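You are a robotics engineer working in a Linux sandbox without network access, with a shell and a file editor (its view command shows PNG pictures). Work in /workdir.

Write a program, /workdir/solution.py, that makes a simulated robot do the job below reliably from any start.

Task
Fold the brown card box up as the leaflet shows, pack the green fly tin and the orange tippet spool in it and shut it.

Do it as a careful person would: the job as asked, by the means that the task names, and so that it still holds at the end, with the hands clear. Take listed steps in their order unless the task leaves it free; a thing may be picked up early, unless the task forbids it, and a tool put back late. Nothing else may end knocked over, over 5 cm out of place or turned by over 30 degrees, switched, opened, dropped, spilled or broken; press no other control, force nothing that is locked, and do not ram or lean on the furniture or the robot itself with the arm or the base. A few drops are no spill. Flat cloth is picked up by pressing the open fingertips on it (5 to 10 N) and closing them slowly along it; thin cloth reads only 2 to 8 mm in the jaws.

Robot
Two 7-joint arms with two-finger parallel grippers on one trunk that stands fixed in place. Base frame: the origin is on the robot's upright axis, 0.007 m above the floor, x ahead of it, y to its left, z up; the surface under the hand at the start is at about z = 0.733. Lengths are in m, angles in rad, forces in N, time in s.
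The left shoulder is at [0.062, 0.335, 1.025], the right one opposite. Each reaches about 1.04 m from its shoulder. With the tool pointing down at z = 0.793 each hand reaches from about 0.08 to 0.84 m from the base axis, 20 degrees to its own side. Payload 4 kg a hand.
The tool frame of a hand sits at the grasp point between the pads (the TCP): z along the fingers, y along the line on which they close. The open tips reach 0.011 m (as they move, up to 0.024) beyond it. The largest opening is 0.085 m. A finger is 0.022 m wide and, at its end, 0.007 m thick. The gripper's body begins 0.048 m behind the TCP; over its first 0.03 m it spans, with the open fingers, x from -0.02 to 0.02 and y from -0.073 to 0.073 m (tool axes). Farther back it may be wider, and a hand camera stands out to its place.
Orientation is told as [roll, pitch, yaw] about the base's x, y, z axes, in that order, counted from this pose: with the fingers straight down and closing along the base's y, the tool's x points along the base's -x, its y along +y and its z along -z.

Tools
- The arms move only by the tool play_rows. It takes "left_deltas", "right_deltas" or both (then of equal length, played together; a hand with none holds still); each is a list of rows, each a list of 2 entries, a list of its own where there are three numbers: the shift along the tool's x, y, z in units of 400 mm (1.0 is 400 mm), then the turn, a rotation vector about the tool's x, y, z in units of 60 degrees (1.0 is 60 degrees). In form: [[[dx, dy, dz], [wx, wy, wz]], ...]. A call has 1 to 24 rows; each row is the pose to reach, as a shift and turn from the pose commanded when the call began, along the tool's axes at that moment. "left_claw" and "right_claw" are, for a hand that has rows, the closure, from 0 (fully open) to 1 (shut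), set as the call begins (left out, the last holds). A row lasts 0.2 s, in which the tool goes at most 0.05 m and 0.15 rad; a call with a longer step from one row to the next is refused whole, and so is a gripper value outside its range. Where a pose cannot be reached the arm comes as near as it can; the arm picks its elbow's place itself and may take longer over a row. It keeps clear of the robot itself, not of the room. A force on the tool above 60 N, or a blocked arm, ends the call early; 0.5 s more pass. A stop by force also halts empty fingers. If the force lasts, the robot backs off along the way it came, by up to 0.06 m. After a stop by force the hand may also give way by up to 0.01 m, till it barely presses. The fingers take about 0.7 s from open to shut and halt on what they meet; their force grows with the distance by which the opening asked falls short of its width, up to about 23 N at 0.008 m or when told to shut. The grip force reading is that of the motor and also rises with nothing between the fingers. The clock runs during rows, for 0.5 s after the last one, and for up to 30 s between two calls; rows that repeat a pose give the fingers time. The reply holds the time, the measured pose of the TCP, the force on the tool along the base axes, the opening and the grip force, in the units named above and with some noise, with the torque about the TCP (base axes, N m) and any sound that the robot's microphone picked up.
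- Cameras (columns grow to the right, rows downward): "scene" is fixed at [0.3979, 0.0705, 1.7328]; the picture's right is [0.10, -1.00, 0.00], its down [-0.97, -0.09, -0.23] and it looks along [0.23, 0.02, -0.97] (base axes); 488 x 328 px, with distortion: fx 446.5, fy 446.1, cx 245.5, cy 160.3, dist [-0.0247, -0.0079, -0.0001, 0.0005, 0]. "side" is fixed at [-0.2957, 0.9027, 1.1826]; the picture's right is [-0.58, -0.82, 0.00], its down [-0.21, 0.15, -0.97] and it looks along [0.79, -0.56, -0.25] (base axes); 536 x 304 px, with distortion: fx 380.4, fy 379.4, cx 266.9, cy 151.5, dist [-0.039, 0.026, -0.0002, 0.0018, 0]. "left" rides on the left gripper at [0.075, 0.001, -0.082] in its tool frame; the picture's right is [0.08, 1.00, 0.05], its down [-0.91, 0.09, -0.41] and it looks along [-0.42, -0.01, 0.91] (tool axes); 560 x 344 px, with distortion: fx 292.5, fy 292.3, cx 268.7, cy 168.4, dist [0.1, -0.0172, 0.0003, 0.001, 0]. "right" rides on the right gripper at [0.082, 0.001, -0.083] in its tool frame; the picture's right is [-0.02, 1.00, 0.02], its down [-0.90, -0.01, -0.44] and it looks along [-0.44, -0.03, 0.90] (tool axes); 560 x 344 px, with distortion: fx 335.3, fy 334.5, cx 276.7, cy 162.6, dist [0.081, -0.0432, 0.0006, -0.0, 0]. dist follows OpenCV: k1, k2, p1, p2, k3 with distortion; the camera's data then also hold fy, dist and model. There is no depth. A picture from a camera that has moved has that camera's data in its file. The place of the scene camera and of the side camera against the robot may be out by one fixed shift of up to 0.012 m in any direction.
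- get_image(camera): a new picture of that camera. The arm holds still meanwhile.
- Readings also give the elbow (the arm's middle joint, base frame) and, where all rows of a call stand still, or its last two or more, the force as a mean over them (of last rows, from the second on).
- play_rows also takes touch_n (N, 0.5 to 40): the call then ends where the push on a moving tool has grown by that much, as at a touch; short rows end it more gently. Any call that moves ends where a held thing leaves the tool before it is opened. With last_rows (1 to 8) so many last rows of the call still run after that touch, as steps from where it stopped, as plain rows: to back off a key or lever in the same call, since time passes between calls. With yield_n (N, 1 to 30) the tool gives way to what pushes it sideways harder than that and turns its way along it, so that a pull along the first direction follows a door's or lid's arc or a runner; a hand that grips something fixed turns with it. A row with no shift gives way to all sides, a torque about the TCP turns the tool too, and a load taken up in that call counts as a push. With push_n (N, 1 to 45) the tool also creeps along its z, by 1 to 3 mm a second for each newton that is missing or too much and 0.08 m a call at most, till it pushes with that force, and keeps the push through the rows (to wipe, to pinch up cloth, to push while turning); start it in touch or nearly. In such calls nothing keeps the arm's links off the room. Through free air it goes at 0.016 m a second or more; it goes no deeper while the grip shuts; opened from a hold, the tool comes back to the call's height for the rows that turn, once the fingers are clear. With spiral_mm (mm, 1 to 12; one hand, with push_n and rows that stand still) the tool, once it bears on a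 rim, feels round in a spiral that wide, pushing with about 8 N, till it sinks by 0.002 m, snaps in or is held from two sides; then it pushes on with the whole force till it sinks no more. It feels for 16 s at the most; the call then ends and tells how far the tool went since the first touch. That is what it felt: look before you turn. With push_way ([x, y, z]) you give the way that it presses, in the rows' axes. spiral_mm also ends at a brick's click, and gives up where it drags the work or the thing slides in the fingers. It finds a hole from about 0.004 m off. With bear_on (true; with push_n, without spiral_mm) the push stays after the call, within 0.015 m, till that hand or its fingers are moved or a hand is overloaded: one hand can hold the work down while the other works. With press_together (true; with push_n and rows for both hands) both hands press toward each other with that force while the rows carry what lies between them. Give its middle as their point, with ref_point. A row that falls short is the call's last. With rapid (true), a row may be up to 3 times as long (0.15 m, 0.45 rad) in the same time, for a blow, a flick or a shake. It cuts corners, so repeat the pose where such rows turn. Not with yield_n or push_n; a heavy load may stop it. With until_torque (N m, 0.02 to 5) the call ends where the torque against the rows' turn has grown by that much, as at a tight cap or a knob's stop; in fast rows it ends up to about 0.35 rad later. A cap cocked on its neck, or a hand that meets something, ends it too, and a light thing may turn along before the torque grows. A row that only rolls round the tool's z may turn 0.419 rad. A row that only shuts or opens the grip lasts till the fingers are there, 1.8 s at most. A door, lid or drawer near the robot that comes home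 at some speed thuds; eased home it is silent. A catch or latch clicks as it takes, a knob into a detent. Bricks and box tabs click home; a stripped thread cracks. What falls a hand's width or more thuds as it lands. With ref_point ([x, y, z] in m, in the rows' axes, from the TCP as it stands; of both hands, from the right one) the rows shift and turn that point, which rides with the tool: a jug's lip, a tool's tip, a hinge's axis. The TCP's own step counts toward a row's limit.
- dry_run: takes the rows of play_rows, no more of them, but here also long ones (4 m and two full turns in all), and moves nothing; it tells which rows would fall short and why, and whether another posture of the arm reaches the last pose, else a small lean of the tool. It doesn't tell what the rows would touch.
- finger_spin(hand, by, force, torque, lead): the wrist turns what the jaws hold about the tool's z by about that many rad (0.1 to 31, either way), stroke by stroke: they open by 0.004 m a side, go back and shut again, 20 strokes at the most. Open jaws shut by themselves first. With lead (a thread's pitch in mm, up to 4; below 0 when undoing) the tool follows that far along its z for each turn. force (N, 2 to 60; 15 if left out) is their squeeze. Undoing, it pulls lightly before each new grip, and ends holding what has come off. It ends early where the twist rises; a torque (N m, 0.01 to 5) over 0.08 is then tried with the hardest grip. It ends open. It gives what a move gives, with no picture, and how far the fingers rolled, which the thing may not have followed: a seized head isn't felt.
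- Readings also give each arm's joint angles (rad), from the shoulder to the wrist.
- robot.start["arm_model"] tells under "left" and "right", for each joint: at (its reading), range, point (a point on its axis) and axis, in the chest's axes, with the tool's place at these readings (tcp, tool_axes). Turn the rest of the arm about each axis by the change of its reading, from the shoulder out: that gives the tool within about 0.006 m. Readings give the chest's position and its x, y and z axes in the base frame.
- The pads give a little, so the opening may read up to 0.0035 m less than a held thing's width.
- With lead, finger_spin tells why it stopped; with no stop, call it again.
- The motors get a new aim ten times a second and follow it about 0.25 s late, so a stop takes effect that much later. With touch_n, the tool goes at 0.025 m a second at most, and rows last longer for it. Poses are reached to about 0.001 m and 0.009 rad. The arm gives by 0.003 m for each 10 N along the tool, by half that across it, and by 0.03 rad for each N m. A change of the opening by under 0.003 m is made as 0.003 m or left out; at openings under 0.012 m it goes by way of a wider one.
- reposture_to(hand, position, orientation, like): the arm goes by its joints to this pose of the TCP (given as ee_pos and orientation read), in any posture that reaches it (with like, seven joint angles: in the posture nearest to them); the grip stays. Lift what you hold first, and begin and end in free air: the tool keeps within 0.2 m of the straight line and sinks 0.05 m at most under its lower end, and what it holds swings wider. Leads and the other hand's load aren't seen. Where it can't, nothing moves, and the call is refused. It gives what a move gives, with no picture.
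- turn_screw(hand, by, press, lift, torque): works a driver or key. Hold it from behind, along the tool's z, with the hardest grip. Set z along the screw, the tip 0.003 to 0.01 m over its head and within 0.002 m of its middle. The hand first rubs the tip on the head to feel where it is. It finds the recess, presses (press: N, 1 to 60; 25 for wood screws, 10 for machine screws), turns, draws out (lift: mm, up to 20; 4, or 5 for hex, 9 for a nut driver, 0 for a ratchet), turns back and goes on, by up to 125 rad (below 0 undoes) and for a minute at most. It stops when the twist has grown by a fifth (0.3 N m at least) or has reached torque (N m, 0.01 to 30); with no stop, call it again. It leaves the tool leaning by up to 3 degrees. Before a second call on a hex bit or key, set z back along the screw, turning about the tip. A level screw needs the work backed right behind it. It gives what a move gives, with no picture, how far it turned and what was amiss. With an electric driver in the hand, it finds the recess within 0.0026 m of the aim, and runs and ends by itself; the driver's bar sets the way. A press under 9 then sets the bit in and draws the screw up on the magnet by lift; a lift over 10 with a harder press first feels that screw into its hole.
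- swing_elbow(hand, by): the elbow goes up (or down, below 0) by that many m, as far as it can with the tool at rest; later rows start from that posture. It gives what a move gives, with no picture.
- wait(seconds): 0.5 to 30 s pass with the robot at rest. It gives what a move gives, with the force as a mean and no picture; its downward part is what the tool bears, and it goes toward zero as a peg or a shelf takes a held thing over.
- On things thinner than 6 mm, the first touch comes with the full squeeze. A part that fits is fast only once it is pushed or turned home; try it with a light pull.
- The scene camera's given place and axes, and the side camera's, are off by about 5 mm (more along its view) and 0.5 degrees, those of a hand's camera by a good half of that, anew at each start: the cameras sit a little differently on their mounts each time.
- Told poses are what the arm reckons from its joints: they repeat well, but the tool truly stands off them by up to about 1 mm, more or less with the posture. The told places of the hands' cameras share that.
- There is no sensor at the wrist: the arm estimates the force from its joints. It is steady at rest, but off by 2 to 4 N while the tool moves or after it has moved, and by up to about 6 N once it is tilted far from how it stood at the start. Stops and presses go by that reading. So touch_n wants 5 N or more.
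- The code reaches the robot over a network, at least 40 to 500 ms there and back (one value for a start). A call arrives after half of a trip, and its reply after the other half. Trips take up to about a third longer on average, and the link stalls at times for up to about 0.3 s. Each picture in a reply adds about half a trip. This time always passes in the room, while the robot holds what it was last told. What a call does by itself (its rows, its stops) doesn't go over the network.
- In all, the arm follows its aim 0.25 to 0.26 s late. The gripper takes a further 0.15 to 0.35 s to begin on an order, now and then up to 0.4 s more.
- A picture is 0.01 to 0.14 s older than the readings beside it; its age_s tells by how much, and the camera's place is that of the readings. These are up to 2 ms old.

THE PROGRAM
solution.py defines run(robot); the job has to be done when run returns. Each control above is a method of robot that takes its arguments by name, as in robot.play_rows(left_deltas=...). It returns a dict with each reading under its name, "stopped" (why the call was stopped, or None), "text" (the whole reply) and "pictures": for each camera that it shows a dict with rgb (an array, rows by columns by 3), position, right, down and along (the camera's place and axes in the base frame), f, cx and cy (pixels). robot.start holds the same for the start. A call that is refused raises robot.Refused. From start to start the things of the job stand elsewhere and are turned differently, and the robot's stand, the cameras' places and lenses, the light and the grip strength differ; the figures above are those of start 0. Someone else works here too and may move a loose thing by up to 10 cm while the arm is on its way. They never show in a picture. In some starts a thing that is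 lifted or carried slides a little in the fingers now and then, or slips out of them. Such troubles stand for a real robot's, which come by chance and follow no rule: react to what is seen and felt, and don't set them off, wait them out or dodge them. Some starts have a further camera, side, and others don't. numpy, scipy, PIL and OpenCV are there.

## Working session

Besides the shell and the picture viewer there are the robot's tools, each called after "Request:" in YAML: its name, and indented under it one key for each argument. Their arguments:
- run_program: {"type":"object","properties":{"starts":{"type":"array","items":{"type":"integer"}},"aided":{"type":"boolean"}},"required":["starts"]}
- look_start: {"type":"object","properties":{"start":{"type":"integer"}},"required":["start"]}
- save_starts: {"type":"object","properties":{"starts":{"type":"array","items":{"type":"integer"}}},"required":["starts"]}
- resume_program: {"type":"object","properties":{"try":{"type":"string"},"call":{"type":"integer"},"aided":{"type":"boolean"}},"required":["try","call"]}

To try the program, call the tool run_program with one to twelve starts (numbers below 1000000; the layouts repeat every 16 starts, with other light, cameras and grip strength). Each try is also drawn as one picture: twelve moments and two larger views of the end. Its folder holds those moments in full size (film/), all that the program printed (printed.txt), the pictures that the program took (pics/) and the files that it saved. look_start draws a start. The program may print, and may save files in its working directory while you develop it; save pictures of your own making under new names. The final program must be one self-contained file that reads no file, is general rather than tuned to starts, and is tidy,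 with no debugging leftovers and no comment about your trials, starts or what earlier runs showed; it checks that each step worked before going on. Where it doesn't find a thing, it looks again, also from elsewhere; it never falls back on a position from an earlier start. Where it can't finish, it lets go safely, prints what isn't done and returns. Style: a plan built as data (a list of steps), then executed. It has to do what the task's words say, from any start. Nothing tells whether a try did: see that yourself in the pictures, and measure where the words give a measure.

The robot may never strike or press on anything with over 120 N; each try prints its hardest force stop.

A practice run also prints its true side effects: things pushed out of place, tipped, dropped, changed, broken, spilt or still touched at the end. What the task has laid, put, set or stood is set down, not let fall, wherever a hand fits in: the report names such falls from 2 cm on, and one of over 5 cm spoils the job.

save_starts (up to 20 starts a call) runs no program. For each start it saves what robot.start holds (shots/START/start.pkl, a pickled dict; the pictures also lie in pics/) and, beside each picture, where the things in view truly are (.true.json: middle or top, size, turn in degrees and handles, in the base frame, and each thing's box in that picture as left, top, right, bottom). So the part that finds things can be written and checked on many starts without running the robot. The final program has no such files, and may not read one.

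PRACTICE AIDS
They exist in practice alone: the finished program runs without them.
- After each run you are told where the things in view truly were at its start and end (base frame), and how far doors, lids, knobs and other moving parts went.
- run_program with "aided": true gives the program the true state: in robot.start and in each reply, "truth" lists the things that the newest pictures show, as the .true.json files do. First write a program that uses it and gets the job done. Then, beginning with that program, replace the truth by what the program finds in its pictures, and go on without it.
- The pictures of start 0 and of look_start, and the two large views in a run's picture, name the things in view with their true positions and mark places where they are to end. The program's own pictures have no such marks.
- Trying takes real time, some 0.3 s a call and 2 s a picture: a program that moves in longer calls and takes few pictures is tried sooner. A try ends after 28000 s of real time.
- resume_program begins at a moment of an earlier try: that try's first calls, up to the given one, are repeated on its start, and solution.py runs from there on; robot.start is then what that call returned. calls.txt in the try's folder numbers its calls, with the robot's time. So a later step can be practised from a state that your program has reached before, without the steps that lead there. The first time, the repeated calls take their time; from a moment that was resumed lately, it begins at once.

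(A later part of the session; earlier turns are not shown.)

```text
truly, at the end (base frame, m): brown card box middle [0.503, 0.167, 0.742], turned 179.0 degrees; green fly tin middle [0.548, 0.163, 0.752], turned -90.0 degrees; brown card box inside top [0.503, 0.165, 0.744], turned 179.0 degrees; orange tippet spool middle [0.476, 0.162, 0.752], turned -118.0 degrees; brown card box wall top middle [0.505, 0.228, 0.797], turned to 94.0 degrees (shut 90.0, open 0.0); brown card box lid flap middle [0.504, 0.22, 0.776], turned to 88.3 degrees (shut 90.0, open 0.0); brown card box front wall middle [0.505, 0.231, 0.77], turned to 89.5 degrees (shut 90.0, open 0.0); brown card box back wall middle [0.502, 0.102, 0.77], turned to 87.7 degrees (shut 90.0, open 0.0); brown card box inner wall middle [0.504, 0.224, 0.77], turned to 85.2 degrees (shut 90.0, open 0.0); brown card box right front ear middle [0.442, 0.229, 0.77], turned to 89.6 degrees (shut 90.0, open 0.0); brown card box left front ear middle [0.567, 0.226, 0.77], turned to 89.6 degrees (shut 90.0, open 0.0); brown card box left back ear middle [0.564, 0.105, 0.77], turned to 89.5 degrees (shut 90.0, open 0.0); brown card box lid middle [0.503, 0.16, 0.798], turned to 91.3 degrees (shut 90.0, open 0.0); brown card box right back ear middle [0.44, 0.107, 0.77], turned to 89.5 degrees (shut 90.0, open 0.0); brown card box left lid wing middle [0.588, 0.161, 0.778], turned to 96.1 degrees (shut 90.0, open 0.0); brown card box right lid wing middle [0.417, 0.165, 0.778], turned to 93.5 degrees (shut 90.0, open 0.0)
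truly, parts that move: brown card box lid turns from 90 (shut) to 0 (open) degrees: -0 at the start, -0.1 to 91.3 on the way, 91.3 at the end; brown card box lid flap turns from 90 (shut) to 0 (open) degrees: -0 at the start, -0 to 114.9 on the way, 88.3 at the end; brown card box left lid wing turns from 90 (shut) to 0 (open) degrees: 0 at the start, 0 to 161.9 on the way, 96.1 at the end; brown card box back wall turns from 90 (shut) to 0 (open) degrees: -0 at the start, -0.1 to 90.5 on the way, 87.7 at the end; brown card box right lid wing turns from 90 (shut) to 0 (open) degrees: 0 at the start, 0 to 164.1 on the way, 93.5 at the end; brown card box left back ear turns from 90 (shut) to 0 (open) degrees: 0 at the start, -27.9 to 149.4 on the way, 89.5 at the end; brown card box right back ear turns from 90 (shut) to 0 (open) degrees: 0 at the start, -27.1 to 154 on the way, 89.5 at the end; brown card box right front ear turns from 90 (shut) to 0 (open) degrees: -0 at the start, -27.1 to 155.6 on the way, 89.6 at the end
The box is folded, packed and shut.

start 83: the program ran to its end; ended at 701 s after 345 calls; force stops 0; side effects: none; picture: runs/076_start83/film.png
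truly, at the start (base frame, m): brown card box middle [0.632, -0.01, 0.738], turned 174.0 degrees; green fly tin middle [0.731, 0.26, 0.744], turned 143.0 degrees; brown card box inside top [0.632, -0.011, 0.74], turned 174.0 degrees; orange tippet spool middle [0.691, -0.388, 0.745], turned -111.0 degrees; brown card box right front ear middle [0.523, 0.092, 0.738], turned to -0.0 degrees (shut 90.0, open 0.0); brown card box right lid wing middle [0.507, -0.179, 0.738], turned to 0.0 degrees (shut 90.0, open 0.0); brown card box inner wall middle [0.648, 0.143, 0.738], turned to -0.0 degrees (shut 90.0, open 0.0); brown card box wall top middle [0.645, 0.112, 0.738], turned to -0.0 degrees (shut 90.0, open 0.0); brown card box lid flap middle [0.605, -0.268, 0.738], turned to -0.0 degrees (shut 90.0, open 0.0); brown card box lid middle [0.614, -0.187, 0.738], turned to -0.0 degrees (shut 90.0, open 0.0); brown card box front wall middle [0.642, 0.082, 0.738], turned to -0.0 degrees (shut 90.0, open 0.0); brown card box right back ear middle [0.504, -0.087, 0.738], turned to 0.0 degrees (shut 90.0, open 0.0); brown card box right side middle [0.514, 0.003, 0.738], turned to -0.0 degrees (shut 90.0, open 0.0); brown card box back wall middle [0.623, -0.101, 0.738], turned to -0.0 degrees (shut 90.0, open 0.0); brown card box left lid wing middle [0.72, -0.201, 0.738], turned to 0.0 degrees (shut 90.0, open 0.0); brown card box left front ear middle [0.76, 0.068, 0.738], turned to -0.0 degrees (shut 90.0, open 0.0)
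truly, at the end (base frame, m): brown card box middle [0.585, 0.023, 0.738], turned 178.0 degrees; green fly tin middle [0.63, 0.017, 0.747], turned 89.0 degrees; brown card box inside top [0.585, 0.021, 0.74], turned 178.0 degrees; orange tippet spool middle [0.557, 0.021, 0.748], turned -111.0 degrees; brown card box wall top middle [0.586, 0.084, 0.793], turned to 93.6 degrees (shut 90.0, open 0.0); brown card box front wall middle [0.587, 0.087, 0.766], turned to 89.5 degrees (shut 90.0, open 0.0); brown card box lid flap middle [0.586, 0.075, 0.772], turned to 88.1 degrees (shut 90.0, open 0.0); brown card box back wall middle [0.583, -0.043, 0.766], turned to 87.7 degrees (shut 90.0, open 0.0); brown card box inner wall middle [0.586, 0.08, 0.766], turned to 85.6 degrees (shut 90.0, open 0.0); brown card box left front ear middle [0.649, 0.082, 0.766], turned to 89.6 degrees (shut 90.0, open 0.0); brown card box right front ear middle [0.524, 0.085, 0.766], turned to 89.6 degrees (shut 90.0, open 0.0); brown card box left back ear middle [0.645, -0.04, 0.766], turned to 89.5 degrees (shut 90.0, open 0.0); brown card box lid middle [0.584, 0.015, 0.794], turned to 91.5 degrees (shut 90.0, open 0.0); brown card box right back ear middle [0.52, -0.036, 0.766], turned to 89.5 degrees (shut 90.0, open 0.0); brown card box left lid wing middle [0.67, 0.016, 0.774], turned to 95.0 degrees (shut 90.0, open 0.0); brown card box right lid wing middle [0.498, 0.021, 0.774], turned to 91.8 degrees (shut 90.0, open 0.0)
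truly, parts that move: brown card box right front ear turns from 90 (shut) to 0 (open) degrees: -0 at the start, -27.9 to 152.6 on the way, 89.6 at the end; brown card box right lid wing turns from 90 (shut) to 0 (open) degrees: 0 at the start, 0 to 163 on the way, 91.8 at the end; brown card box inner wall turns from 90 (shut) to 0 (open) degrees: -0 at the start, -0 to 109.2 on the way, 85.6 at the end; brown card box wall top turns from 90 (shut) to 0 (open) degrees: -0 at the start, -0 to 97.4 on the way, 93.6 at the end; brown card box lid flap turns from 90 (shut) to 0 (open) degrees: -0 at the start, -0 to 115.3 on the way, 88.1 at the end; brown card box lid turns from 90 (shut) to 0 (open) degrees: -0 at the start, -0.1 to 91.5 on the way, 91.5 at the end; brown card box front wall turns from 90 (shut) to 0 (open) degrees: -0 at the start, -0 to 91.8 on the way, 89.5 at the end; brown card box right back ear turns from 90 (shut) to 0 (open) degrees: 0 at the start, -27.9 to 155.7 on the way, 89.5 at the end
The box is folded, packed and shut.

start 84: the program ran to its end; ended at 638 s after 341 calls; force stops 0; side effects: none; picture: runs/076_start84/film.png
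truly, at the start (base frame, m): brown card box middle [0.522, 0.113, 0.74], turned 176.0 degrees; green fly tin middle [0.516, 0.496, 0.747], turned -11.0 degrees; brown card box inside top [0.522, 0.111, 0.742], turned 176.0 degrees; orange tippet spool middle [0.675, -0.141, 0.746], turned -40.0 degrees; brown card box right lid wing middle [0.403, -0.06, 0.74], turned to 0.0 degrees (shut 90.0, open 0.0); brown card box right back ear middle [0.397, 0.031, 0.74], turned to 0.0 degrees (shut 90.0, open 0.0); brown card box lid middle [0.51, -0.065, 0.74], turned to -0.0 degrees (shut 90.0, open 0.0); brown card box back wall middle [0.516, 0.022, 0.74], turned to -0.0 degrees (shut 90.0, open 0.0); brown card box right side middle [0.403, 0.121, 0.74], turned to -0.0 degrees (shut 90.0, open 0.0); brown card box inner wall middle [0.532, 0.266, 0.74], turned to -0.0 degrees (shut 90.0, open 0.0); brown card box right front ear middle [0.409, 0.211, 0.74], turned to -0.0 degrees (shut 90.0, open 0.0); brown card box lid flap middle [0.504, -0.146, 0.74], turned to -0.0 degrees (shut 90.0, open 0.0); brown card box wall top middle [0.53, 0.235, 0.74], turned to -0.0 degrees (shut 90.0, open 0.0); brown card box front wall middle [0.528, 0.205, 0.74], turned to -0.0 degrees (shut 90.0, open 0.0); brown card box left lid wing middle [0.616, -0.075, 0.74], turned to 0.0 degrees (shut 90.0, open 0.0); brown card box left back ear middle [0.634, 0.015, 0.74], turned to 0.0 degrees (shut 90.0, open 0.0)
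truly, at the end (base frame, m): brown card box middle [0.499, 0.142, 0.74], turned -175.0 degrees; green fly tin middle [0.544, 0.144, 0.75], turned -84.0 degrees; brown card box inside top [0.499, 0.14, 0.742], turned -175.0 degrees; orange tippet spool middle [0.472, 0.136, 0.749], turned -40.0 degrees; brown card box wall top middle [0.494, 0.203, 0.795], turned to 94.0 degrees (shut 90.0, open 0.0); brown card box front wall middle [0.493, 0.206, 0.768], turned to 89.5 degrees (shut 90.0, open 0.0); brown card box lid flap middle [0.494, 0.195, 0.773], turned to 87.7 degrees (shut 90.0, open 0.0); brown card box back wall middle [0.504, 0.077, 0.768], turned to 87.7 degrees (shut 90.0, open 0.0); brown card box inner wall middle [0.494, 0.199, 0.768], turned to 85.2 degrees (shut 90.0, open 0.0); brown card box right front ear middle [0.432, 0.198, 0.768], turned to 89.6 degrees (shut 90.0, open 0.0); brown card box left front ear middle [0.555, 0.208, 0.768], turned to 89.6 degrees (shut 90.0, open 0.0); brown card box left back ear middle [0.566, 0.087, 0.768], turned to 89.5 degrees (shut 90.0, open 0.0); brown card box lid middle [0.499, 0.135, 0.796], turned to 92.0 degrees (shut 90.0, open 0.0); brown card box right back ear middle [0.442, 0.076, 0.768], turned to 89.5 degrees (shut 90.0, open 0.0); brown card box left lid wing middle [0.584, 0.145, 0.776], turned to 94.7 degrees (shut 90.0, open 0.0); brown card box right lid wing middle [0.413, 0.131, 0.776], turned to 92.4 degrees (shut 90.0, open 0.0)
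truly, parts that move: brown card box right lid wing turns from 90 (shut) to 0 (open) degrees: 0 at the start, 0 to 163.1 on the way, 92.4 at the end; brown card box right back ear turns from 90 (shut) to 0 (open) degrees: 0 at the start, -28.3 to 153.6 on the way, 89.5 at the end; brown card box lid turns from 90 (shut) to 0 (open) degrees: -0 at the start, -0.1 to 92 on the way, 92 at the end; brown card box back wall turns from 90 (shut) to 0 (open) degrees: -0 at the start, -0.1 to 90.5 on the way, 87.7 at the end; brown card box right side turns from 90 (shut) to 0 (open) degrees: -0 at the start, -0 to 147 on the way, 90 at the end; brown card box inner wall turns from 90 (shut) to 0 (open) degrees: -0 at the start, -0.3 to 108.9 on the way, 85.2 at the end; brown card box right front ear turns from 90 (shut) to 0 (open) degrees: -0 at the start, -28.3 to 153.5 on the way, 89.6 at the end; brown card box lid flap turns from 90 (shut) to 0 (open) degrees: -0 at the start, -0 to 112.4 on the way, 87.7 at the end
The box is folded, packed and shut.

start 85: the program ran to its end; ended at 500 s after 307 calls; force stops 4, the hardest at 71 N; side effects: none; picture: runs/076_start85/film.png
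truly, at the start (base frame, m): brown card box middle [0.547, -0.087, 0.748], turned 157.0 degrees; green fly tin middle [0.64, 0.277, 0.754], turned 83.0 degrees; brown card box inside top [0.547, -0.089, 0.749], turned 157.0 degrees; orange tippet spool middle [0.57, -0.399, 0.754], turned -111.0 degrees; brown card box left lid wing middle [0.576, -0.296, 0.748], turned to 0.0 degrees (shut 90.0, open 0.0); brown card box lid flap middle [0.447, -0.327, 0.748], turned to -0.0 degrees (shut 90.0, open 0.0); brown card box lid middle [0.479, -0.252, 0.748], turned to -0.0 degrees (shut 90.0, open 0.0); brown card box right front ear middle [0.472, 0.042, 0.748], turned to -0.0 degrees (shut 90.0, open 0.0); brown card box inner wall middle [0.607, 0.054, 0.748], turned to -0.0 degrees (shut 90.0, open 0.0); brown card box wall top middle [0.595, 0.026, 0.748], turned to -0.0 degrees (shut 90.0, open 0.0); brown card box front wall middle [0.583, -0.002, 0.748], turned to -0.0 degrees (shut 90.0, open 0.0); brown card box back wall middle [0.512, -0.172, 0.748], turned to -0.0 degrees (shut 90.0, open 0.0); brown card box left back ear middle [0.622, -0.216, 0.748], turned to 0.0 degrees (shut 90.0, open 0.0); brown card box right lid wing middle [0.379, -0.213, 0.748], turned to 0.0 degrees (shut 90.0, open 0.0); brown card box right side middle [0.437, -0.041, 0.748], turned to -0.0 degrees (shut 90.0, open 0.0); brown card box right back ear middle [0.403, -0.124, 0.748], turned to 0.0 degrees (shut 90.0, open 0.0)
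truly, at the end (base frame, m): brown card box middle [0.492, -0.031, 0.748], turned -176.0 degrees; green fly tin middle [0.64, 0.277, 0.754], turned 83.0 degrees; brown card box inside top [0.492, -0.033, 0.75], turned -176.0 degrees; orange tippet spool middle [0.57, -0.399, 0.754], turned -111.0 degrees; brown card box inner wall middle [0.487, 0.043, 0.81], turned to 71.0 degrees (shut 90.0, open 0.0); brown card box wall top middle [0.485, 0.067, 0.795], turned to 31.4 degrees (shut 90.0, open 0.0); brown card box front wall middle [0.486, 0.05, 0.77], turned to 51.6 degrees (shut 90.0, open 0.0); brown card box right front ear middle [0.425, 0.025, 0.777], turned to 90.4 degrees (shut 90.0, open 0.0); brown card box left front ear middle [0.55, 0.035, 0.776], turned to 89.2 degrees (shut 90.0, open 0.0); brown card box lid middle [0.506, -0.209, 0.748], turned to -0.0 degrees (shut 90.0, open 0.0); brown card box lid flap middle [0.512, -0.29, 0.748], turned to 0.0 degrees (shut 90.0, open 0.0); brown card box back wall middle [0.499, -0.123, 0.748], turned to -0.0 degrees (shut 90.0, open 0.0); brown card box right lid wing middle [0.399, -0.22, 0.748], turned to 0.1 degrees (shut 90.0, open 0.0); brown card box right side middle [0.4, -0.038, 0.776], turned to 87.9 degrees (shut 90.0, open 0.0); brown card box left lid wing middle [0.613, -0.204, 0.748], turned to 0.1 degrees (shut 90.0, open 0.0); brown card box left side middle [0.584, -0.024, 0.776], turned to 89.5 degrees (shut 90.0, open 0.0)
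truly, parts that move: brown card box left lid wing turns from 90 (shut) to 0 (open) degrees: 0 at the start, 0 to 0.1 on the way, 0.1 at the end; brown card box lid flap turns from 90 (shut) to 0 (open) degrees: -0 at the start, -0 to -0 on the way, 0 at the end; brown card box lid turns from 90 (shut) to 0 (open) degrees: -0 at the start, -0 to -0 on the way, -0 at the end; brown card box right front ear turns from 90 (shut) to 0 (open) degrees: -0 at the start, -27.9 to 152.9 on the way, 90.4 at the end; brown card box inner wall turns from 90 (shut) to 0 (open) degrees: -0 at the start, -0 to 123.4 on the way, 71 at the end; brown card box wall top turns from 90 (shut) to 0 (open) degrees: -0 at the start, -2.9 to 58.3 on the way, 31.4 at the end; brown card box front wall turns from 90 (shut) to 0 (open) degrees: -0 at the start, -0 to 93.5 on the way, 51.6 at the end; brown card box back wall turns from 90 (shut) to 0 (open) degrees: -0 at the start, -0 to 2.5 on the way, -0 at the end
inner wall locked: stopped in row 1 (left hand): the force on the tool passed its limit at 60 N (the readings are from after the stop); the commanded pose is now the measured one
inner wall locked: stopped in row 2 (left hand): the force on the tool passed its limit at 69 N (the readings are from after the stop); the commanded pose is now the measured one
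inner wall locked: stopped in row 2 (left hand): the force on the tool passed its limit at 71 N (the readings are from after the stop); the commanded pose is now the measured one
inner wall locked: stopped in row 2 (left hand): the force on the tool passed its limit at 69 N (the readings are from after the stop); the commanded pose is now the measured one
Not done: inner wall locked, far wing up, near wing up, flap up, back wall up, tin packed, tin moved up, spool packed, lid shut

start 86: the program ran to its end; ended at 666 s after 345 calls; force stops 0; side effects: none; picture: runs/076_start86/film.png
truly, at the start (base frame, m): brown card box middle [0.586, 0.143, 0.74], turned -167.0 degrees; green fly tin middle [0.667, 0.491, 0.747], turned -61.0 degrees; brown card box inside top [0.586, 0.141, 0.741], turned -167.0 degrees; orange tippet spool middle [0.727, -0.221, 0.746], turned -76.0 degrees; brown card box inner wall middle [0.551, 0.292, 0.74], turned to -0.0 degrees (shut 90.0, open 0.0); brown card box wall top middle [0.558, 0.262, 0.74], turned to -0.0 degrees (shut 90.0, open 0.0); brown card box front wall middle [0.565, 0.232, 0.74], turned to -0.0 degrees (shut 90.0, open 0.0); brown card box left front ear middle [0.681, 0.257, 0.74], turned to -0.0 degrees (shut 90.0, open 0.0); brown card box right front ear middle [0.45, 0.203, 0.74], turned to -0.0 degrees (shut 90.0, open 0.0); brown card box right lid wing middle [0.523, -0.058, 0.74], turned to 0.0 degrees (shut 90.0, open 0.0); brown card box lid flap middle [0.645, -0.111, 0.74], turned to -0.0 degrees (shut 90.0, open 0.0); brown card box lid middle [0.626, -0.031, 0.74], turned to -0.0 degrees (shut 90.0, open 0.0); brown card box left side middle [0.702, 0.17, 0.74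], turned to -0.0 degrees (shut 90.0, open 0.0); brown card box right side middle [0.47, 0.116, 0.74], turned to -0.0 degrees (shut 90.0, open 0.0); brown card box right back ear middle [0.49, 0.028, 0.74], turned to 0.0 degrees (shut 90.0, open 0.0); brown card box back wall middle [0.607, 0.053, 0.74], turned to -0.0 degrees (shut 90.0, open 0.0)
truly, at the end (base frame, m): brown card box middle [0.561, 0.054, 0.74], turned -180.0 degrees; green fly tin middle [0.605, 0.052, 0.75], turned -88.0 degrees; brown card box inside top [0.561, 0.053, 0.741], turned -180.0 degrees; orange tippet spool middle [0.534, 0.051, 0.749], turned -77.0 degrees; brown card box wall top middle [0.56, 0.115, 0.795], turned to 92.6 degrees (shut 90.0, open 0.0); brown card box lid flap middle [0.561, 0.107, 0.774], turned to 88.2 degrees (shut 90.0, open 0.0); brown card box front wall middle [0.56, 0.119, 0.768], turned to 89.5 degrees (shut 90.0, open 0.0); brown card box back wall middle [0.561, -0.011, 0.768], turned to 87.6 degrees (shut 90.0, open 0.0); brown card box inner wall middle [0.56, 0.112, 0.768], turned to 86.7 degrees (shut 90.0, open 0.0); brown card box left front ear middle [0.623, 0.116, 0.768], turned to 89.6 degrees (shut 90.0, open 0.0); brown card box right front ear middle [0.498, 0.115, 0.768], turned to 89.6 degrees (shut 90.0, open 0.0); brown card box left back ear middle [0.624, -0.006, 0.768], turned to 89.5 degrees (shut 90.0, open 0.0); brown card box lid middle [0.561, 0.047, 0.796], turned to 91.4 degrees (shut 90.0, open 0.0); brown card box right back ear middle [0.499, -0.007, 0.768], turned to 89.5 degrees (shut 90.0, open 0.0); brown card box left lid wing middle [0.646, 0.051, 0.776], turned to 95.8 degrees (shut 90.0, open 0.0); brown card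 box right lid wing middle [0.475, 0.05, 0.776], turned to 91.7 degrees (shut 90.0, open 0.0)
truly, parts that move: brown card box inner wall turns from 90 (shut) to 0 (open) degrees: -0 at the start, -0 to 109.3 on the way, 86.7 at the end; brown card box wall top turns from 90 (shut) to 0 (open) degrees: -0 at the start, -1.5 to 97.1 on the way, 92.6 at the end; brown card box front wall turns from 90 (shut) to 0 (open) degrees: -0 at the start, -0 to 92 on the way, 89.5 at the end; brown card box left front ear turns from 90 (shut) to 0 (open) degrees: -0 at the start, -27.9 to 149.8 on the way, 89.6 at the end; brown card box right front ear turns from 90 (shut) to 0 (open) degrees: -0 at the start, -26.7 to 151.1 on the way, 89.6 at the end; brown card box right lid wing turns from 90 (shut) to 0 (open) degrees: 0 at the start, 0 to 161.4 on the way, 91.7 at the end; brown card box lid flap turns from 90 (shut) to 0 (open) degrees: -0 at the start, -0 to 114.5 on the way, 88.2 at the end; brown card box lid turns from 90 (shut) to 0 (open) degrees: -0 at the start, -0.1 to 91.4 on the way, 91.4 at the end
The box is folded, packed and shut.

start 87: the program ran to its end; ended at 580 s after 342 calls; force stops 0; side effects: none; picture: runs/076_start87/film.png
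truly, at the start (base frame, m): brown card box middle [0.586, 0.046, 0.742], turned 174.0 degrees; green fly tin middle [0.646, 0.337, 0.748], turned -15.0 degrees; brown card box inside top [0.586, 0.044, 0.743], turned 174.0 degrees; orange tippet spool middle [0.69, -0.264, 0.748], turned -111.0 degrees; brown card box right lid wing middle [0.46, -0.122, 0.742], turned to 0.0 degrees (shut 90.0, open 0.0); brown card box lid flap middle [0.557, -0.213, 0.742], turned to -0.0 degrees (shut 90.0, open 0.0); brown card box right back ear middle [0.458, -0.031, 0.742], turned to 0.0 degrees (shut 90.0, open 0.0); brown card box lid middle [0.566, -0.131, 0.742], turned to -0.0 degrees (shut 90.0, open 0.0); brown card box right front ear middle [0.478, 0.148, 0.742], turned to -0.0 degrees (shut 90.0, open 0.0); brown card box inner wall middle [0.603, 0.198, 0.742], turned to -0.0 degrees (shut 90.0, open 0.0); brown card box wall top middle [0.6, 0.168, 0.742], turned to -0.0 degrees (shut 90.0, open 0.0); brown card box back wall middle [0.576, -0.046, 0.742], turned to -0.0 degrees (shut 90.0, open 0.0); brown card box front wall middle [0.597, 0.137, 0.742], turned to -0.0 degrees (shut 90.0, open 0.0); brown card box right side middle [0.468, 0.059, 0.742], turned to -0.0 degrees (shut 90.0, open 0.0); brown card box left lid wing middle [0.673, -0.146, 0.742], turned to 0.0 degrees (shut 90.0, open 0.0); brown card box left back ear middle [0.694, -0.057, 0.742], turned to 0.0 degrees (shut 90.0, open 0.0)
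truly, at the end (base frame, m): brown card box middle [0.549, 0.043, 0.742], turned 179.0 degrees; green fly tin middle [0.593, 0.037, 0.751], turned 90.0 degrees; brown card box inside top [0.549, 0.041, 0.743], turned 179.0 degrees; orange tippet spool middle [0.522, 0.039, 0.751], turned -112.0 degrees; brown card box wall top middle [0.55, 0.104, 0.796], turned to 94.0 degrees (shut 90.0, open 0.0); brown card box front wall middle [0.55, 0.107, 0.769], turned to 89.5 degrees (shut 90.0, open 0.0); brown card box lid flap middle [0.55, 0.095, 0.775], turned to 88.2 degrees (shut 90.0, open 0.0); brown card box back wall middle [0.547, -0.023, 0.769], turned to 87.7 degrees (shut 90.0, open 0.0); brown card box inner wall middle [0.55, 0.1, 0.769], turned to 85.2 degrees (shut 90.0, open 0.0); brown card box right front ear middle [0.488, 0.105, 0.769], turned to 89.6 degrees (shut 90.0, open 0.0); brown card box left front ear middle [0.612, 0.102, 0.769], turned to 89.6 degrees (shut 90.0, open 0.0); brown card box right back ear middle [0.485, -0.017, 0.769], turned to 89.5 degrees (shut 90.0, open 0.0); brown card box lid middle [0.548, 0.035, 0.798], turned to 91.5 degrees (shut 90.0, open 0.0); brown card box left back ear middle [0.609, -0.02, 0.769], turned to 89.5 degrees (shut 90.0, open 0.0); brown card box left lid wing middle [0.633, 0.037, 0.777], turned to 95.8 degrees (shut 90.0, open 0.0); brown card box right lid wing middle [0.463, 0.041, 0.778], turned to 93.2 degrees (shut 90.0, open 0.0)
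truly, parts that move: brown card box right lid wing turns from 90 (shut) to 0 (open) degrees: 0 at the start, 0 to 161.1 on the way, 93.2 at the end; brown card box lid flap turns from 90 (shut) to 0 (open) degrees: -0 at the start, -0 to 113.1 on the way, 88.2 at the end; brown card box right back ear turns from 90 (shut) to 0 (open) degrees: 0 at the start, -26.6 to 152.1 on the way, 89.5 at the end; brown card box lid turns from 90 (shut) to 0 (open) degrees: -0 at the start, -0.1 to 91.5 on the way, 91.5 at the end; brown card box right front ear turns from 90 (shut) to 0 (open) degrees: -0 at the start, -26.7 to 152.7 on the way, 89.6 at the end; brown card box inner wall turns from 90 (shut) to 0 (open) degrees: -0 at the start, -0.3 to 109.1 on the way, 85.2 at the end; brown card box wall top turns from 90 (shut) to 0 (open) degrees: -0 at the start, -0 to 97.4 on the way, 94 at the end; brown card box back wall turns from 90 (shut) to 0 (open) degrees: -0 at the start, -0.1 to 90.5 on the way, 87.7 at the end
The box is folded, packed and shut.

start 88: the program ran to its end; ended at 672 s after 373 calls; force stops 0; side effects: none; picture: runs/076_start88/film.png
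truly, at the start (base frame, m): brown card box middle [0.553, -0.052, 0.738], turned 157.0 degrees; green fly tin middle [0.703, 0.244, 0.745], turned 77.0 degrees; brown card box inside top [0.552, -0.053, 0.74], turned 157.0 degrees; orange tippet spool middle [0.583, -0.398, 0.745], turned -118.0 degrees; brown card box right front ear middle [0.479, 0.078, 0.738], turned to -0.0 degrees (shut 90.0, open 0.0); brown card box lid flap middle [0.449, -0.29, 0.738], turned to -0.0 degrees (shut 90.0, open 0.0); brown card box lid middle [0.482, -0.215, 0.738], turned to -0.0 degrees (shut 90.0, open 0.0); brown card box right side middle [0.443, -0.004, 0.738], turned to -0.0 degrees (shut 90.0, open 0.0); brown card box left lid wing middle [0.579, -0.26, 0.738], turned to 0.0 degrees (shut 90.0, open 0.0); brown card box right lid wing middle [0.382, -0.175, 0.738], turned to 0.0 degrees (shut 90.0, open 0.0); brown card box front wall middle [0.589, 0.033, 0.738], turned to -0.0 degrees (shut 90.0, open 0.0); brown card box wall top middle [0.601, 0.061, 0.738], turned to -0.0 degrees (shut 90.0, open 0.0); brown card box back wall middle [0.516, -0.136, 0.738], turned to -0.0 degrees (shut 90.0, open 0.0); brown card box inner wall middle [0.613, 0.089, 0.738], turned to 0.0 degrees (shut 90.0, open 0.0); brown card box right back ear middle [0.407, -0.087, 0.738], turned to 0.0 degrees (shut 90.0, open 0.0); brown card box left back ear middle [0.626, -0.182, 0.738], turned to 0.0 degrees (shut 90.0, open 0.0)
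truly, at the end (base frame, m): brown card box middle [0.52, -0.051, 0.738], turned 178.0 degrees; green fly tin middle [0.567, -0.057, 0.748], turned 90.0 degrees; brown card box inside top [0.52, -0.053, 0.74], turned 178.0 degrees; orange tippet spool middle [0.492, -0.053, 0.748], turned -119.0 degrees; brown card box wall top middle [0.522, 0.01, 0.793], turned to 89.8 degrees (shut 90.0, open 0.0); brown card box front wall middle [0.522, 0.013, 0.766], turned to 89.5 degrees (shut 90.0, open 0.0); brown card box lid flap middle [0.522, 0.001, 0.772], turned to 88.2 degrees (shut 90.0, open 0.0); brown card box back wall middle [0.518, -0.117, 0.766], turned to 87.7 degrees (shut 90.0, open 0.0); brown card box inner wall middle [0.522, 0.006, 0.766], turned to 89.5 degrees (shut 90.0, open 0.0); brown card box right front ear middle [0.46, 0.011, 0.766], turned to 89.6 degrees (shut 90.0, open 0.0); brown card box left front ear middle [0.584, 0.007, 0.766], turned to 89.6 degrees (shut 90.0, open 0.0); brown card box left back ear middle [0.581, -0.114, 0.766], turned to 89.5 degrees (shut 90.0, open 0.0); brown card box right back ear middle [0.456, -0.11, 0.766], turned to 89.5 degrees (shut 90.0, open 0.0); brown card box lid middle [0.52, -0.059, 0.794], turned to 91.5 degrees (shut 90.0, open 0.0); brown card box left lid wing middle [0.606, -0.058, 0.774], turned to 93.3 degrees (shut 90.0, open 0.0); brown card box right lid wing middle [0.435, -0.053, 0.774], turned to 94.2 degrees (shut 90.0, open 0.0)
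truly, parts that move: brown card box right front ear turns from 90 (shut) to 0 (open) degrees: -0 at the start, -23.2 to 154.8 on the way, 89.6 at the end; brown card box lid flap turns from 90 (shut) to 0 (open) degrees: -0 at the start, -0 to 115.7 on the way, 88.2 at the end; brown card box lid turns from 90 (shut) to 0 (open) degrees: -0 at the start, -0.1 to 91.5 on the way, 91.5 at the end; brown card box right side turns from 90 (shut) to 0 (open) degrees: -0 at the start, -0 to 144.6 on the way, 89.7 at the end; brown card box left lid wing turns from 90 (shut) to 0 (open) degrees: 0 at the start, 0 to 163.1 on the way, 93.3 at the end; brown card box right lid wing turns from 90 (shut) to 0 (open) degrees: 0 at the start, 0 to 164.3 on the way, 94.2 at the end; brown card box front wall turns from 90 (shut) to 0 (open) degrees: -0 at the start, -0 to 91.7 on the way, 89.5 at the end; brown card box wall top turns from 90 (shut) to 0 (open) degrees: -0 at the start, -0 to 97.3 on the way, 89.8 at the end
The box is folded, packed and shut.

start 92: the program ran to its end; ended at 667 s after 366 calls; force stops 1, the hardest at 60 N; side effects: none; picture: runs/076_start92/film.png
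truly, at the start (base frame, m): brown card box middle [0.487, 0.263, 0.744], turned 163.0 degrees; green fly tin middle [0.521, 0.589, 0.751], turned 91.0 degrees; brown card box inside top [0.487, 0.262, 0.745], turned 163.0 degrees; orange tippet spool middle [0.611, -0.15, 0.751], turned -93.0 degrees; brown card box lid flap middle [0.412, 0.014, 0.744], turned to -0.0 degrees (shut 90.0, open 0.0); brown card box lid middle [0.436, 0.093, 0.744], turned to -0.0 degrees (shut 90.0, open 0.0); brown card box right lid wing middle [0.332, 0.12, 0.744], turned to 0.0 degrees (shut 90.0, open 0.0); brown card box left lid wing middle [0.538, 0.059, 0.744], turned to 0.0 degrees (shut 90.0, open 0.0); brown card box inner wall middle [0.531, 0.41, 0.744], turned to 0.0 degrees (shut 90.0, open 0.0); brown card box back wall middle [0.461, 0.175, 0.744], turned to -0.0 degrees (shut 90.0, open 0.0); brown card box wall top middle [0.522, 0.381, 0.744], turned to -0.0 degrees (shut 90.0, open 0.0); brown card box right back ear middle [0.347, 0.211, 0.744], turned to 0.0 degrees (shut 90.0, open 0.0); brown card box front wall middle [0.513, 0.351, 0.744], turned to -0.0 degrees (shut 90.0, open 0.0); brown card box left back ear middle [0.575, 0.143, 0.744], turned to 0.0 degrees (shut 90.0, open 0.0); brown card box right front ear middle [0.399, 0.384, 0.744], turned to -0.0 degrees (shut 90.0, open 0.0); brown card box left front ear middle [0.627, 0.316, 0.744], turned to -0.0 degrees (shut 90.0, open 0.0)
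truly, at the end (base frame, m): brown card box middle [0.465, 0.203, 0.744], turned -180.0 degrees; green fly tin middle [0.512, 0.198, 0.754], turned 91.0 degrees; brown card box inside top [0.465, 0.201, 0.745], turned -180.0 degrees; orange tippet spool middle [0.438, 0.201, 0.754], turned -94.0 degrees; brown card box wall top middle [0.464, 0.264, 0.799], turned to 94.7 degrees (shut 90.0, open 0.0); brown card box front wall middle [0.464, 0.267, 0.772], turned to 89.5 degrees (shut 90.0, open 0.0); brown card box lid flap middle [0.464, 0.256, 0.777], turned to 88.1 degrees (shut 90.0, open 0.0); brown card box back wall middle [0.465, 0.138, 0.772], turned to 87.7 degrees (shut 90.0, open 0.0); brown card box inner wall middle [0.464, 0.26, 0.771], turned to 84.5 degrees (shut 90.0, open 0.0); brown card box right front ear middle [0.402, 0.264, 0.771], turned to 89.6 degrees (shut 90.0, open 0.0); brown card box left front ear middle [0.527, 0.264, 0.772], turned to 89.6 degrees (shut 90.0, open 0.0); brown card box right back ear middle [0.403, 0.142, 0.771], turned to 89.5 degrees (shut 90.0, open 0.0); brown card box left back ear middle [0.527, 0.142, 0.772], turned to 89.5 degrees (shut 90.0, open 0.0); brown card box lid middle [0.465, 0.196, 0.8], turned to 91.6 degrees (shut 90.0, open 0.0); brown card box right lid wing middle [0.38, 0.199, 0.78], turned to 96.6 degrees (shut 90.0, open 0.0); brown card box left lid wing middle [0.549, 0.199, 0.78], turned to 96.1 degrees (shut 90.0, open 0.0)
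truly, parts that move: brown card box lid flap turns from 90 (shut) to 0 (open) degrees: -0 at the start, -0 to 112.1 on the way, 88.1 at the end; brown card box lid turns from 90 (shut) to 0 (open) degrees: -0 at the start, -0.1 to 91.6 on the way, 91.6 at the end; brown card box right lid wing turns from 90 (shut) to 0 (open) degrees: 0 at the start, 0 to 165.9 on the way, 96.6 at the end; brown card box left lid wing turns from 90 (shut) to 0 (open) degrees: 0 at the start, 0 to 162.5 on the way, 96.1 at the end; brown card box inner wall turns from 90 (shut) to 0 (open) degrees: 0 at the start, 0 to 109 on the way, 84.5 at the end; brown card box back wall turns from 90 (shut) to 0 (open) degrees: -0 at the start, -0.1 to 90.5 on the way, 87.7 at the end; brown card box wall top turns from 90 (shut) to 0 (open) degrees: -0 at the start, -0.9 to 97.3 on the way, 94.7 at the end; brown card box right back ear turns from 90 (shut) to 0 (open) degrees: 0 at the start, -25.6 to 151.1 on the way, 89.5 at the end
near wing up: stopped in row 5 (right hand): the force on the tool passed its limit at 60 N (the readings are from after the stop); the commanded pose is now the measured one
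The box is folded, packed and shut.

start 95: the program ran to its end; ended at 800 s after 410 calls; force stops 0; side effects: none; picture: runs/076_start95/film.png
truly, at the start (base frame, m): brown card box middle [0.599, -0.155, 0.746], turned 128.0 degrees; green fly tin middle [0.783, 0.121, 0.752], turned -67.0 degrees; brown card box inside top [0.598, -0.156, 0.747], turned 128.0 degrees; orange tippet spool middle [0.7, -0.493, 0.753], turned -88.0 degrees; brown card box left lid wing middle [0.524, -0.352, 0.746], turned to 0.0 degrees (shut 90.0, open 0.0); brown card box left back ear middle [0.603, -0.305, 0.746], turned to 0.0 degrees (shut 90.0, open 0.0); brown card box lid middle [0.46, -0.266, 0.746], turned to -0.0 degrees (shut 90.0, open 0.0); brown card box back wall middle [0.528, -0.212, 0.746], turned to -0.0 degrees (shut 90.0, open 0.0); brown card box lid flap middle [0.396, -0.317, 0.746], turned to 0.0 degrees (shut 90.0, open 0.0); brown card box left side middle [0.674, -0.249, 0.746], turned to -0.0 degrees (shut 90.0, open 0.0); brown card box right lid wing middle [0.391, -0.184, 0.746], turned to 0.0 degrees (shut 90.0, open 0.0); brown card box right back ear middle [0.455, -0.118, 0.746], turned to 0.0 degrees (shut 90.0, open 0.0); brown card box left front ear middle [0.744, -0.193, 0.746], turned to -0.0 degrees (shut 90.0, open 0.0); brown card box right side middle [0.525, -0.062, 0.746], turned to 0.0 degrees (shut 90.0, open 0.0); brown card box front wall middle [0.671, -0.098, 0.746], turned to -0.0 degrees (shut 90.0, open 0.0); brown card box wall top middle [0.696, -0.079, 0.746], turned to -0.0 degrees (shut 90.0, open 0.0)
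truly, at the end (base frame, m): brown card box middle [0.589, 0.011, 0.746], turned 176.0 degrees; green fly tin middle [0.633, 0.005, 0.755], turned -94.0 degrees; brown card box inside top [0.589, 0.01, 0.747], turned 176.0 degrees; orange tippet spool middle [0.56, 0.009, 0.756], turned -88.0 degrees; brown card box wall top middle [0.593, 0.072, 0.801], turned to 93.9 degrees (shut 90.0, open 0.0); brown card box lid flap middle [0.593, 0.064, 0.78], turned to 88.5 degrees (shut 90.0, open 0.0); brown card box front wall middle [0.594, 0.076, 0.773], turned to 89.5 degrees (shut 90.0, open 0.0); brown card box back wall middle [0.584, -0.054, 0.773], turned to 87.7 degrees (shut 90.0, open 0.0); brown card box inner wall middle [0.593, 0.068, 0.773], turned to 85.4 degrees (shut 90.0, open 0.0); brown card box right front ear middle [0.531, 0.077, 0.773], turned to 89.6 degrees (shut 90.0, open 0.0); brown card box left front ear middle [0.655, 0.068, 0.773], turned to 89.6 degrees (shut 90.0, open 0.0); brown card box right back ear middle [0.522, -0.045, 0.773], turned to 89.5 degrees (shut 90.0, open 0.0); brown card box lid middle [0.588, 0.004, 0.802], turned to 91.2 degrees (shut 90.0, open 0.0); brown card box left back ear middle [0.646, -0.054, 0.773], turned to 89.5 degrees (shut 90.0, open 0.0); brown card box right lid wing middle [0.504, 0.014, 0.782], turned to 97.6 degrees (shut 90.0, open 0.0); brown card box left lid wing middle [0.672, 0.001, 0.782], turned to 99.1 degrees (shut 90.0, open 0.0)
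truly, parts that move: brown card box left lid wing turns from 90 (shut) to 0 (open) degrees: 0 at the start, 0 to 166.1 on the way, 99.1 at the end; brown card box left back ear turns from 90 (shut) to 0 (open) degrees: 0 at the start, -27.9 to 151.3 on the way, 89.5 at the end; brown card box lid turns from 90 (shut) to 0 (open) degrees: -0 at the start, -0.6 to 91.2 on the way, 91.2 at the end; brown card box back wall turns from 90 (shut) to 0 (open) degrees: -0 at the start, -0 to 90.5 on the way, 87.7 at the end; brown card box lid flap turns from 90 (shut) to 0 (open) degrees: 0 at the start, 0 to 115.1 on the way, 88.5 at the end; brown card box left side turns from 90 (shut) to 0 (open) degrees: -0 at the start, -0 to 146.9 on the way, 89.9 at the end; brown card box right lid wing turns from 90 (shut) to 0 (open) degrees: 0 at the start, 0 to 165.6 on the way, 97.6 at the end; brown card box right back ear turns from 90 (shut) to 0 (open) degrees: 0 at the start, -27.9 to 152.7 on the way, 89.5 at the end
The box is folded, packed and shut.

start 111: the program ran to its end; ended at 657 s after 367 calls; force stops 0; side effects: none; picture: runs/076_start111/film.png
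truly, at the start (base frame, m): brown card box middle [0.599, -0.155, 0.746], turned 128.0 degrees; green fly tin middle [0.783, 0.121, 0.752], turned -67.0 degrees; brown card box inside top [0.598, -0.156, 0.747], turned 128.0 degrees; orange tippet spool middle [0.7, -0.493, 0.753], turned -88.0 degrees; brown card box left lid wing middle [0.524, -0.352, 0.746], turned to 0.0 degrees (shut 90.0, open 0.0); brown card box lid flap middle [0.396, -0.317, 0.746], turned to 0.0 degrees (shut 90.0, open 0.0); brown card box lid middle [0.46, -0.266, 0.746], turned to -0.0 degrees (shut 90.0, open 0.0); brown card box left back ear middle [0.603, -0.305, 0.746], turned to 0.0 degrees (shut 90.0, open 0.0); brown card box back wall middle [0.528, -0.212, 0.746], turned to -0.0 degrees (shut 90.0, open 0.0); brown card box right lid wing middle [0.391, -0.184, 0.746], turned to 0.0 degrees (shut 90.0, open 0.0); brown card box left side middle [0.674, -0.249, 0.746], turned to -0.0 degrees (shut 90.0, open 0.0); brown card box right back ear middle [0.455, -0.118, 0.746], turned to 0.0 degrees (shut 90.0, open 0.0)
truly, at the end (base frame, m): brown card box middle [0.585, -0.045, 0.746], turned 170.0 degrees; green fly tin middle [0.629, -0.055, 0.755], turned 80.0 degrees; brown card box inside top [0.584, -0.046, 0.747], turned 170.0 degrees; orange tippet spool middle [0.558, -0.043, 0.756], turned -89.0 degrees; brown card box wall top middle [0.595, 0.015, 0.801], turned to 88.5 degrees (shut 90.0, open 0.0); brown card box front wall middle [0.596, 0.019, 0.773], turned to 89.5 degrees (shut 90.0, open 0.0); brown card box lid flap middle [0.594, 0.007, 0.779], turned to 88.1 degrees (shut 90.0, open 0.0); brown card box back wall middle [0.573, -0.109, 0.773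], turned to 87.7 degrees (shut 90.0, open 0.0); brown card box inner wall middle [0.595, 0.012, 0.774], turned to 90.8 degrees (shut 90.0, open 0.0); brown card box left front ear middle [0.657, 0.004, 0.773], turned to 89.6 degrees (shut 90.0, open 0.0); brown card box right front ear middle [0.534, 0.026, 0.773], turned to 89.6 degrees (shut 90.0, open 0.0); brown card box right back ear middle [0.513, -0.094, 0.773], turned to 89.5 degrees (shut 90.0, open 0.0); brown card box lid middle [0.583, -0.052, 0.802], turned to 91.6 degrees (shut 90.0, open 0.0); brown card box left back ear middle [0.635, -0.116, 0.773], turned to 89.5 degrees (shut 90.0, open 0.0); brown card box right lid wing middle [0.5, -0.033, 0.782], turned to 93.6 degrees (shut 90.0, open 0.0); brown card box left lid wing middle [0.668, -0.064, 0.781], turned to 95.4 degrees (shut 90.0, open 0.0)
truly, parts that move: brown card box left lid wing turns from 90 (shut) to 0 (open) degrees: 0 at the start, 0 to 161.5 on the way, 95.4 at the end; brown card box lid flap turns from 90 (shut) to 0 (open) degrees: 0 at the start, 0 to 114.2 on the way, 88.1 at the end; brown card box lid turns from 90 (shut) to 0 (open) degrees: -0 at the start, -0.1 to 91.6 on the way, 91.6 at the end; brown card box left back ear turns from 90 (shut) to 0 (open) degrees: 0 at the start, -27.9 to 150.6 on the way, 89.5 at the end; brown card box back wall turns from 90 (shut) to 0 (open) degrees: -0 at the start, -0.1 to 90.5 on the way, 87.7 at the end; brown card box right lid wing turns from 90 (shut) to 0 (open) degrees: 0 at the start, 0 to 160.8 on the way, 93.6 at the end; brown card box left side turns from 90 (shut) to 0 (open) degrees: -0 at the start, -0 to 146.9 on the way, 89.8 at the end; brown card box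 right back ear turns from 90 (shut) to 0 (open) degrees: 0 at the start, -40.8 to 151.6 on the way, 89.5 at the end
The box is folded, packed and shut.
```

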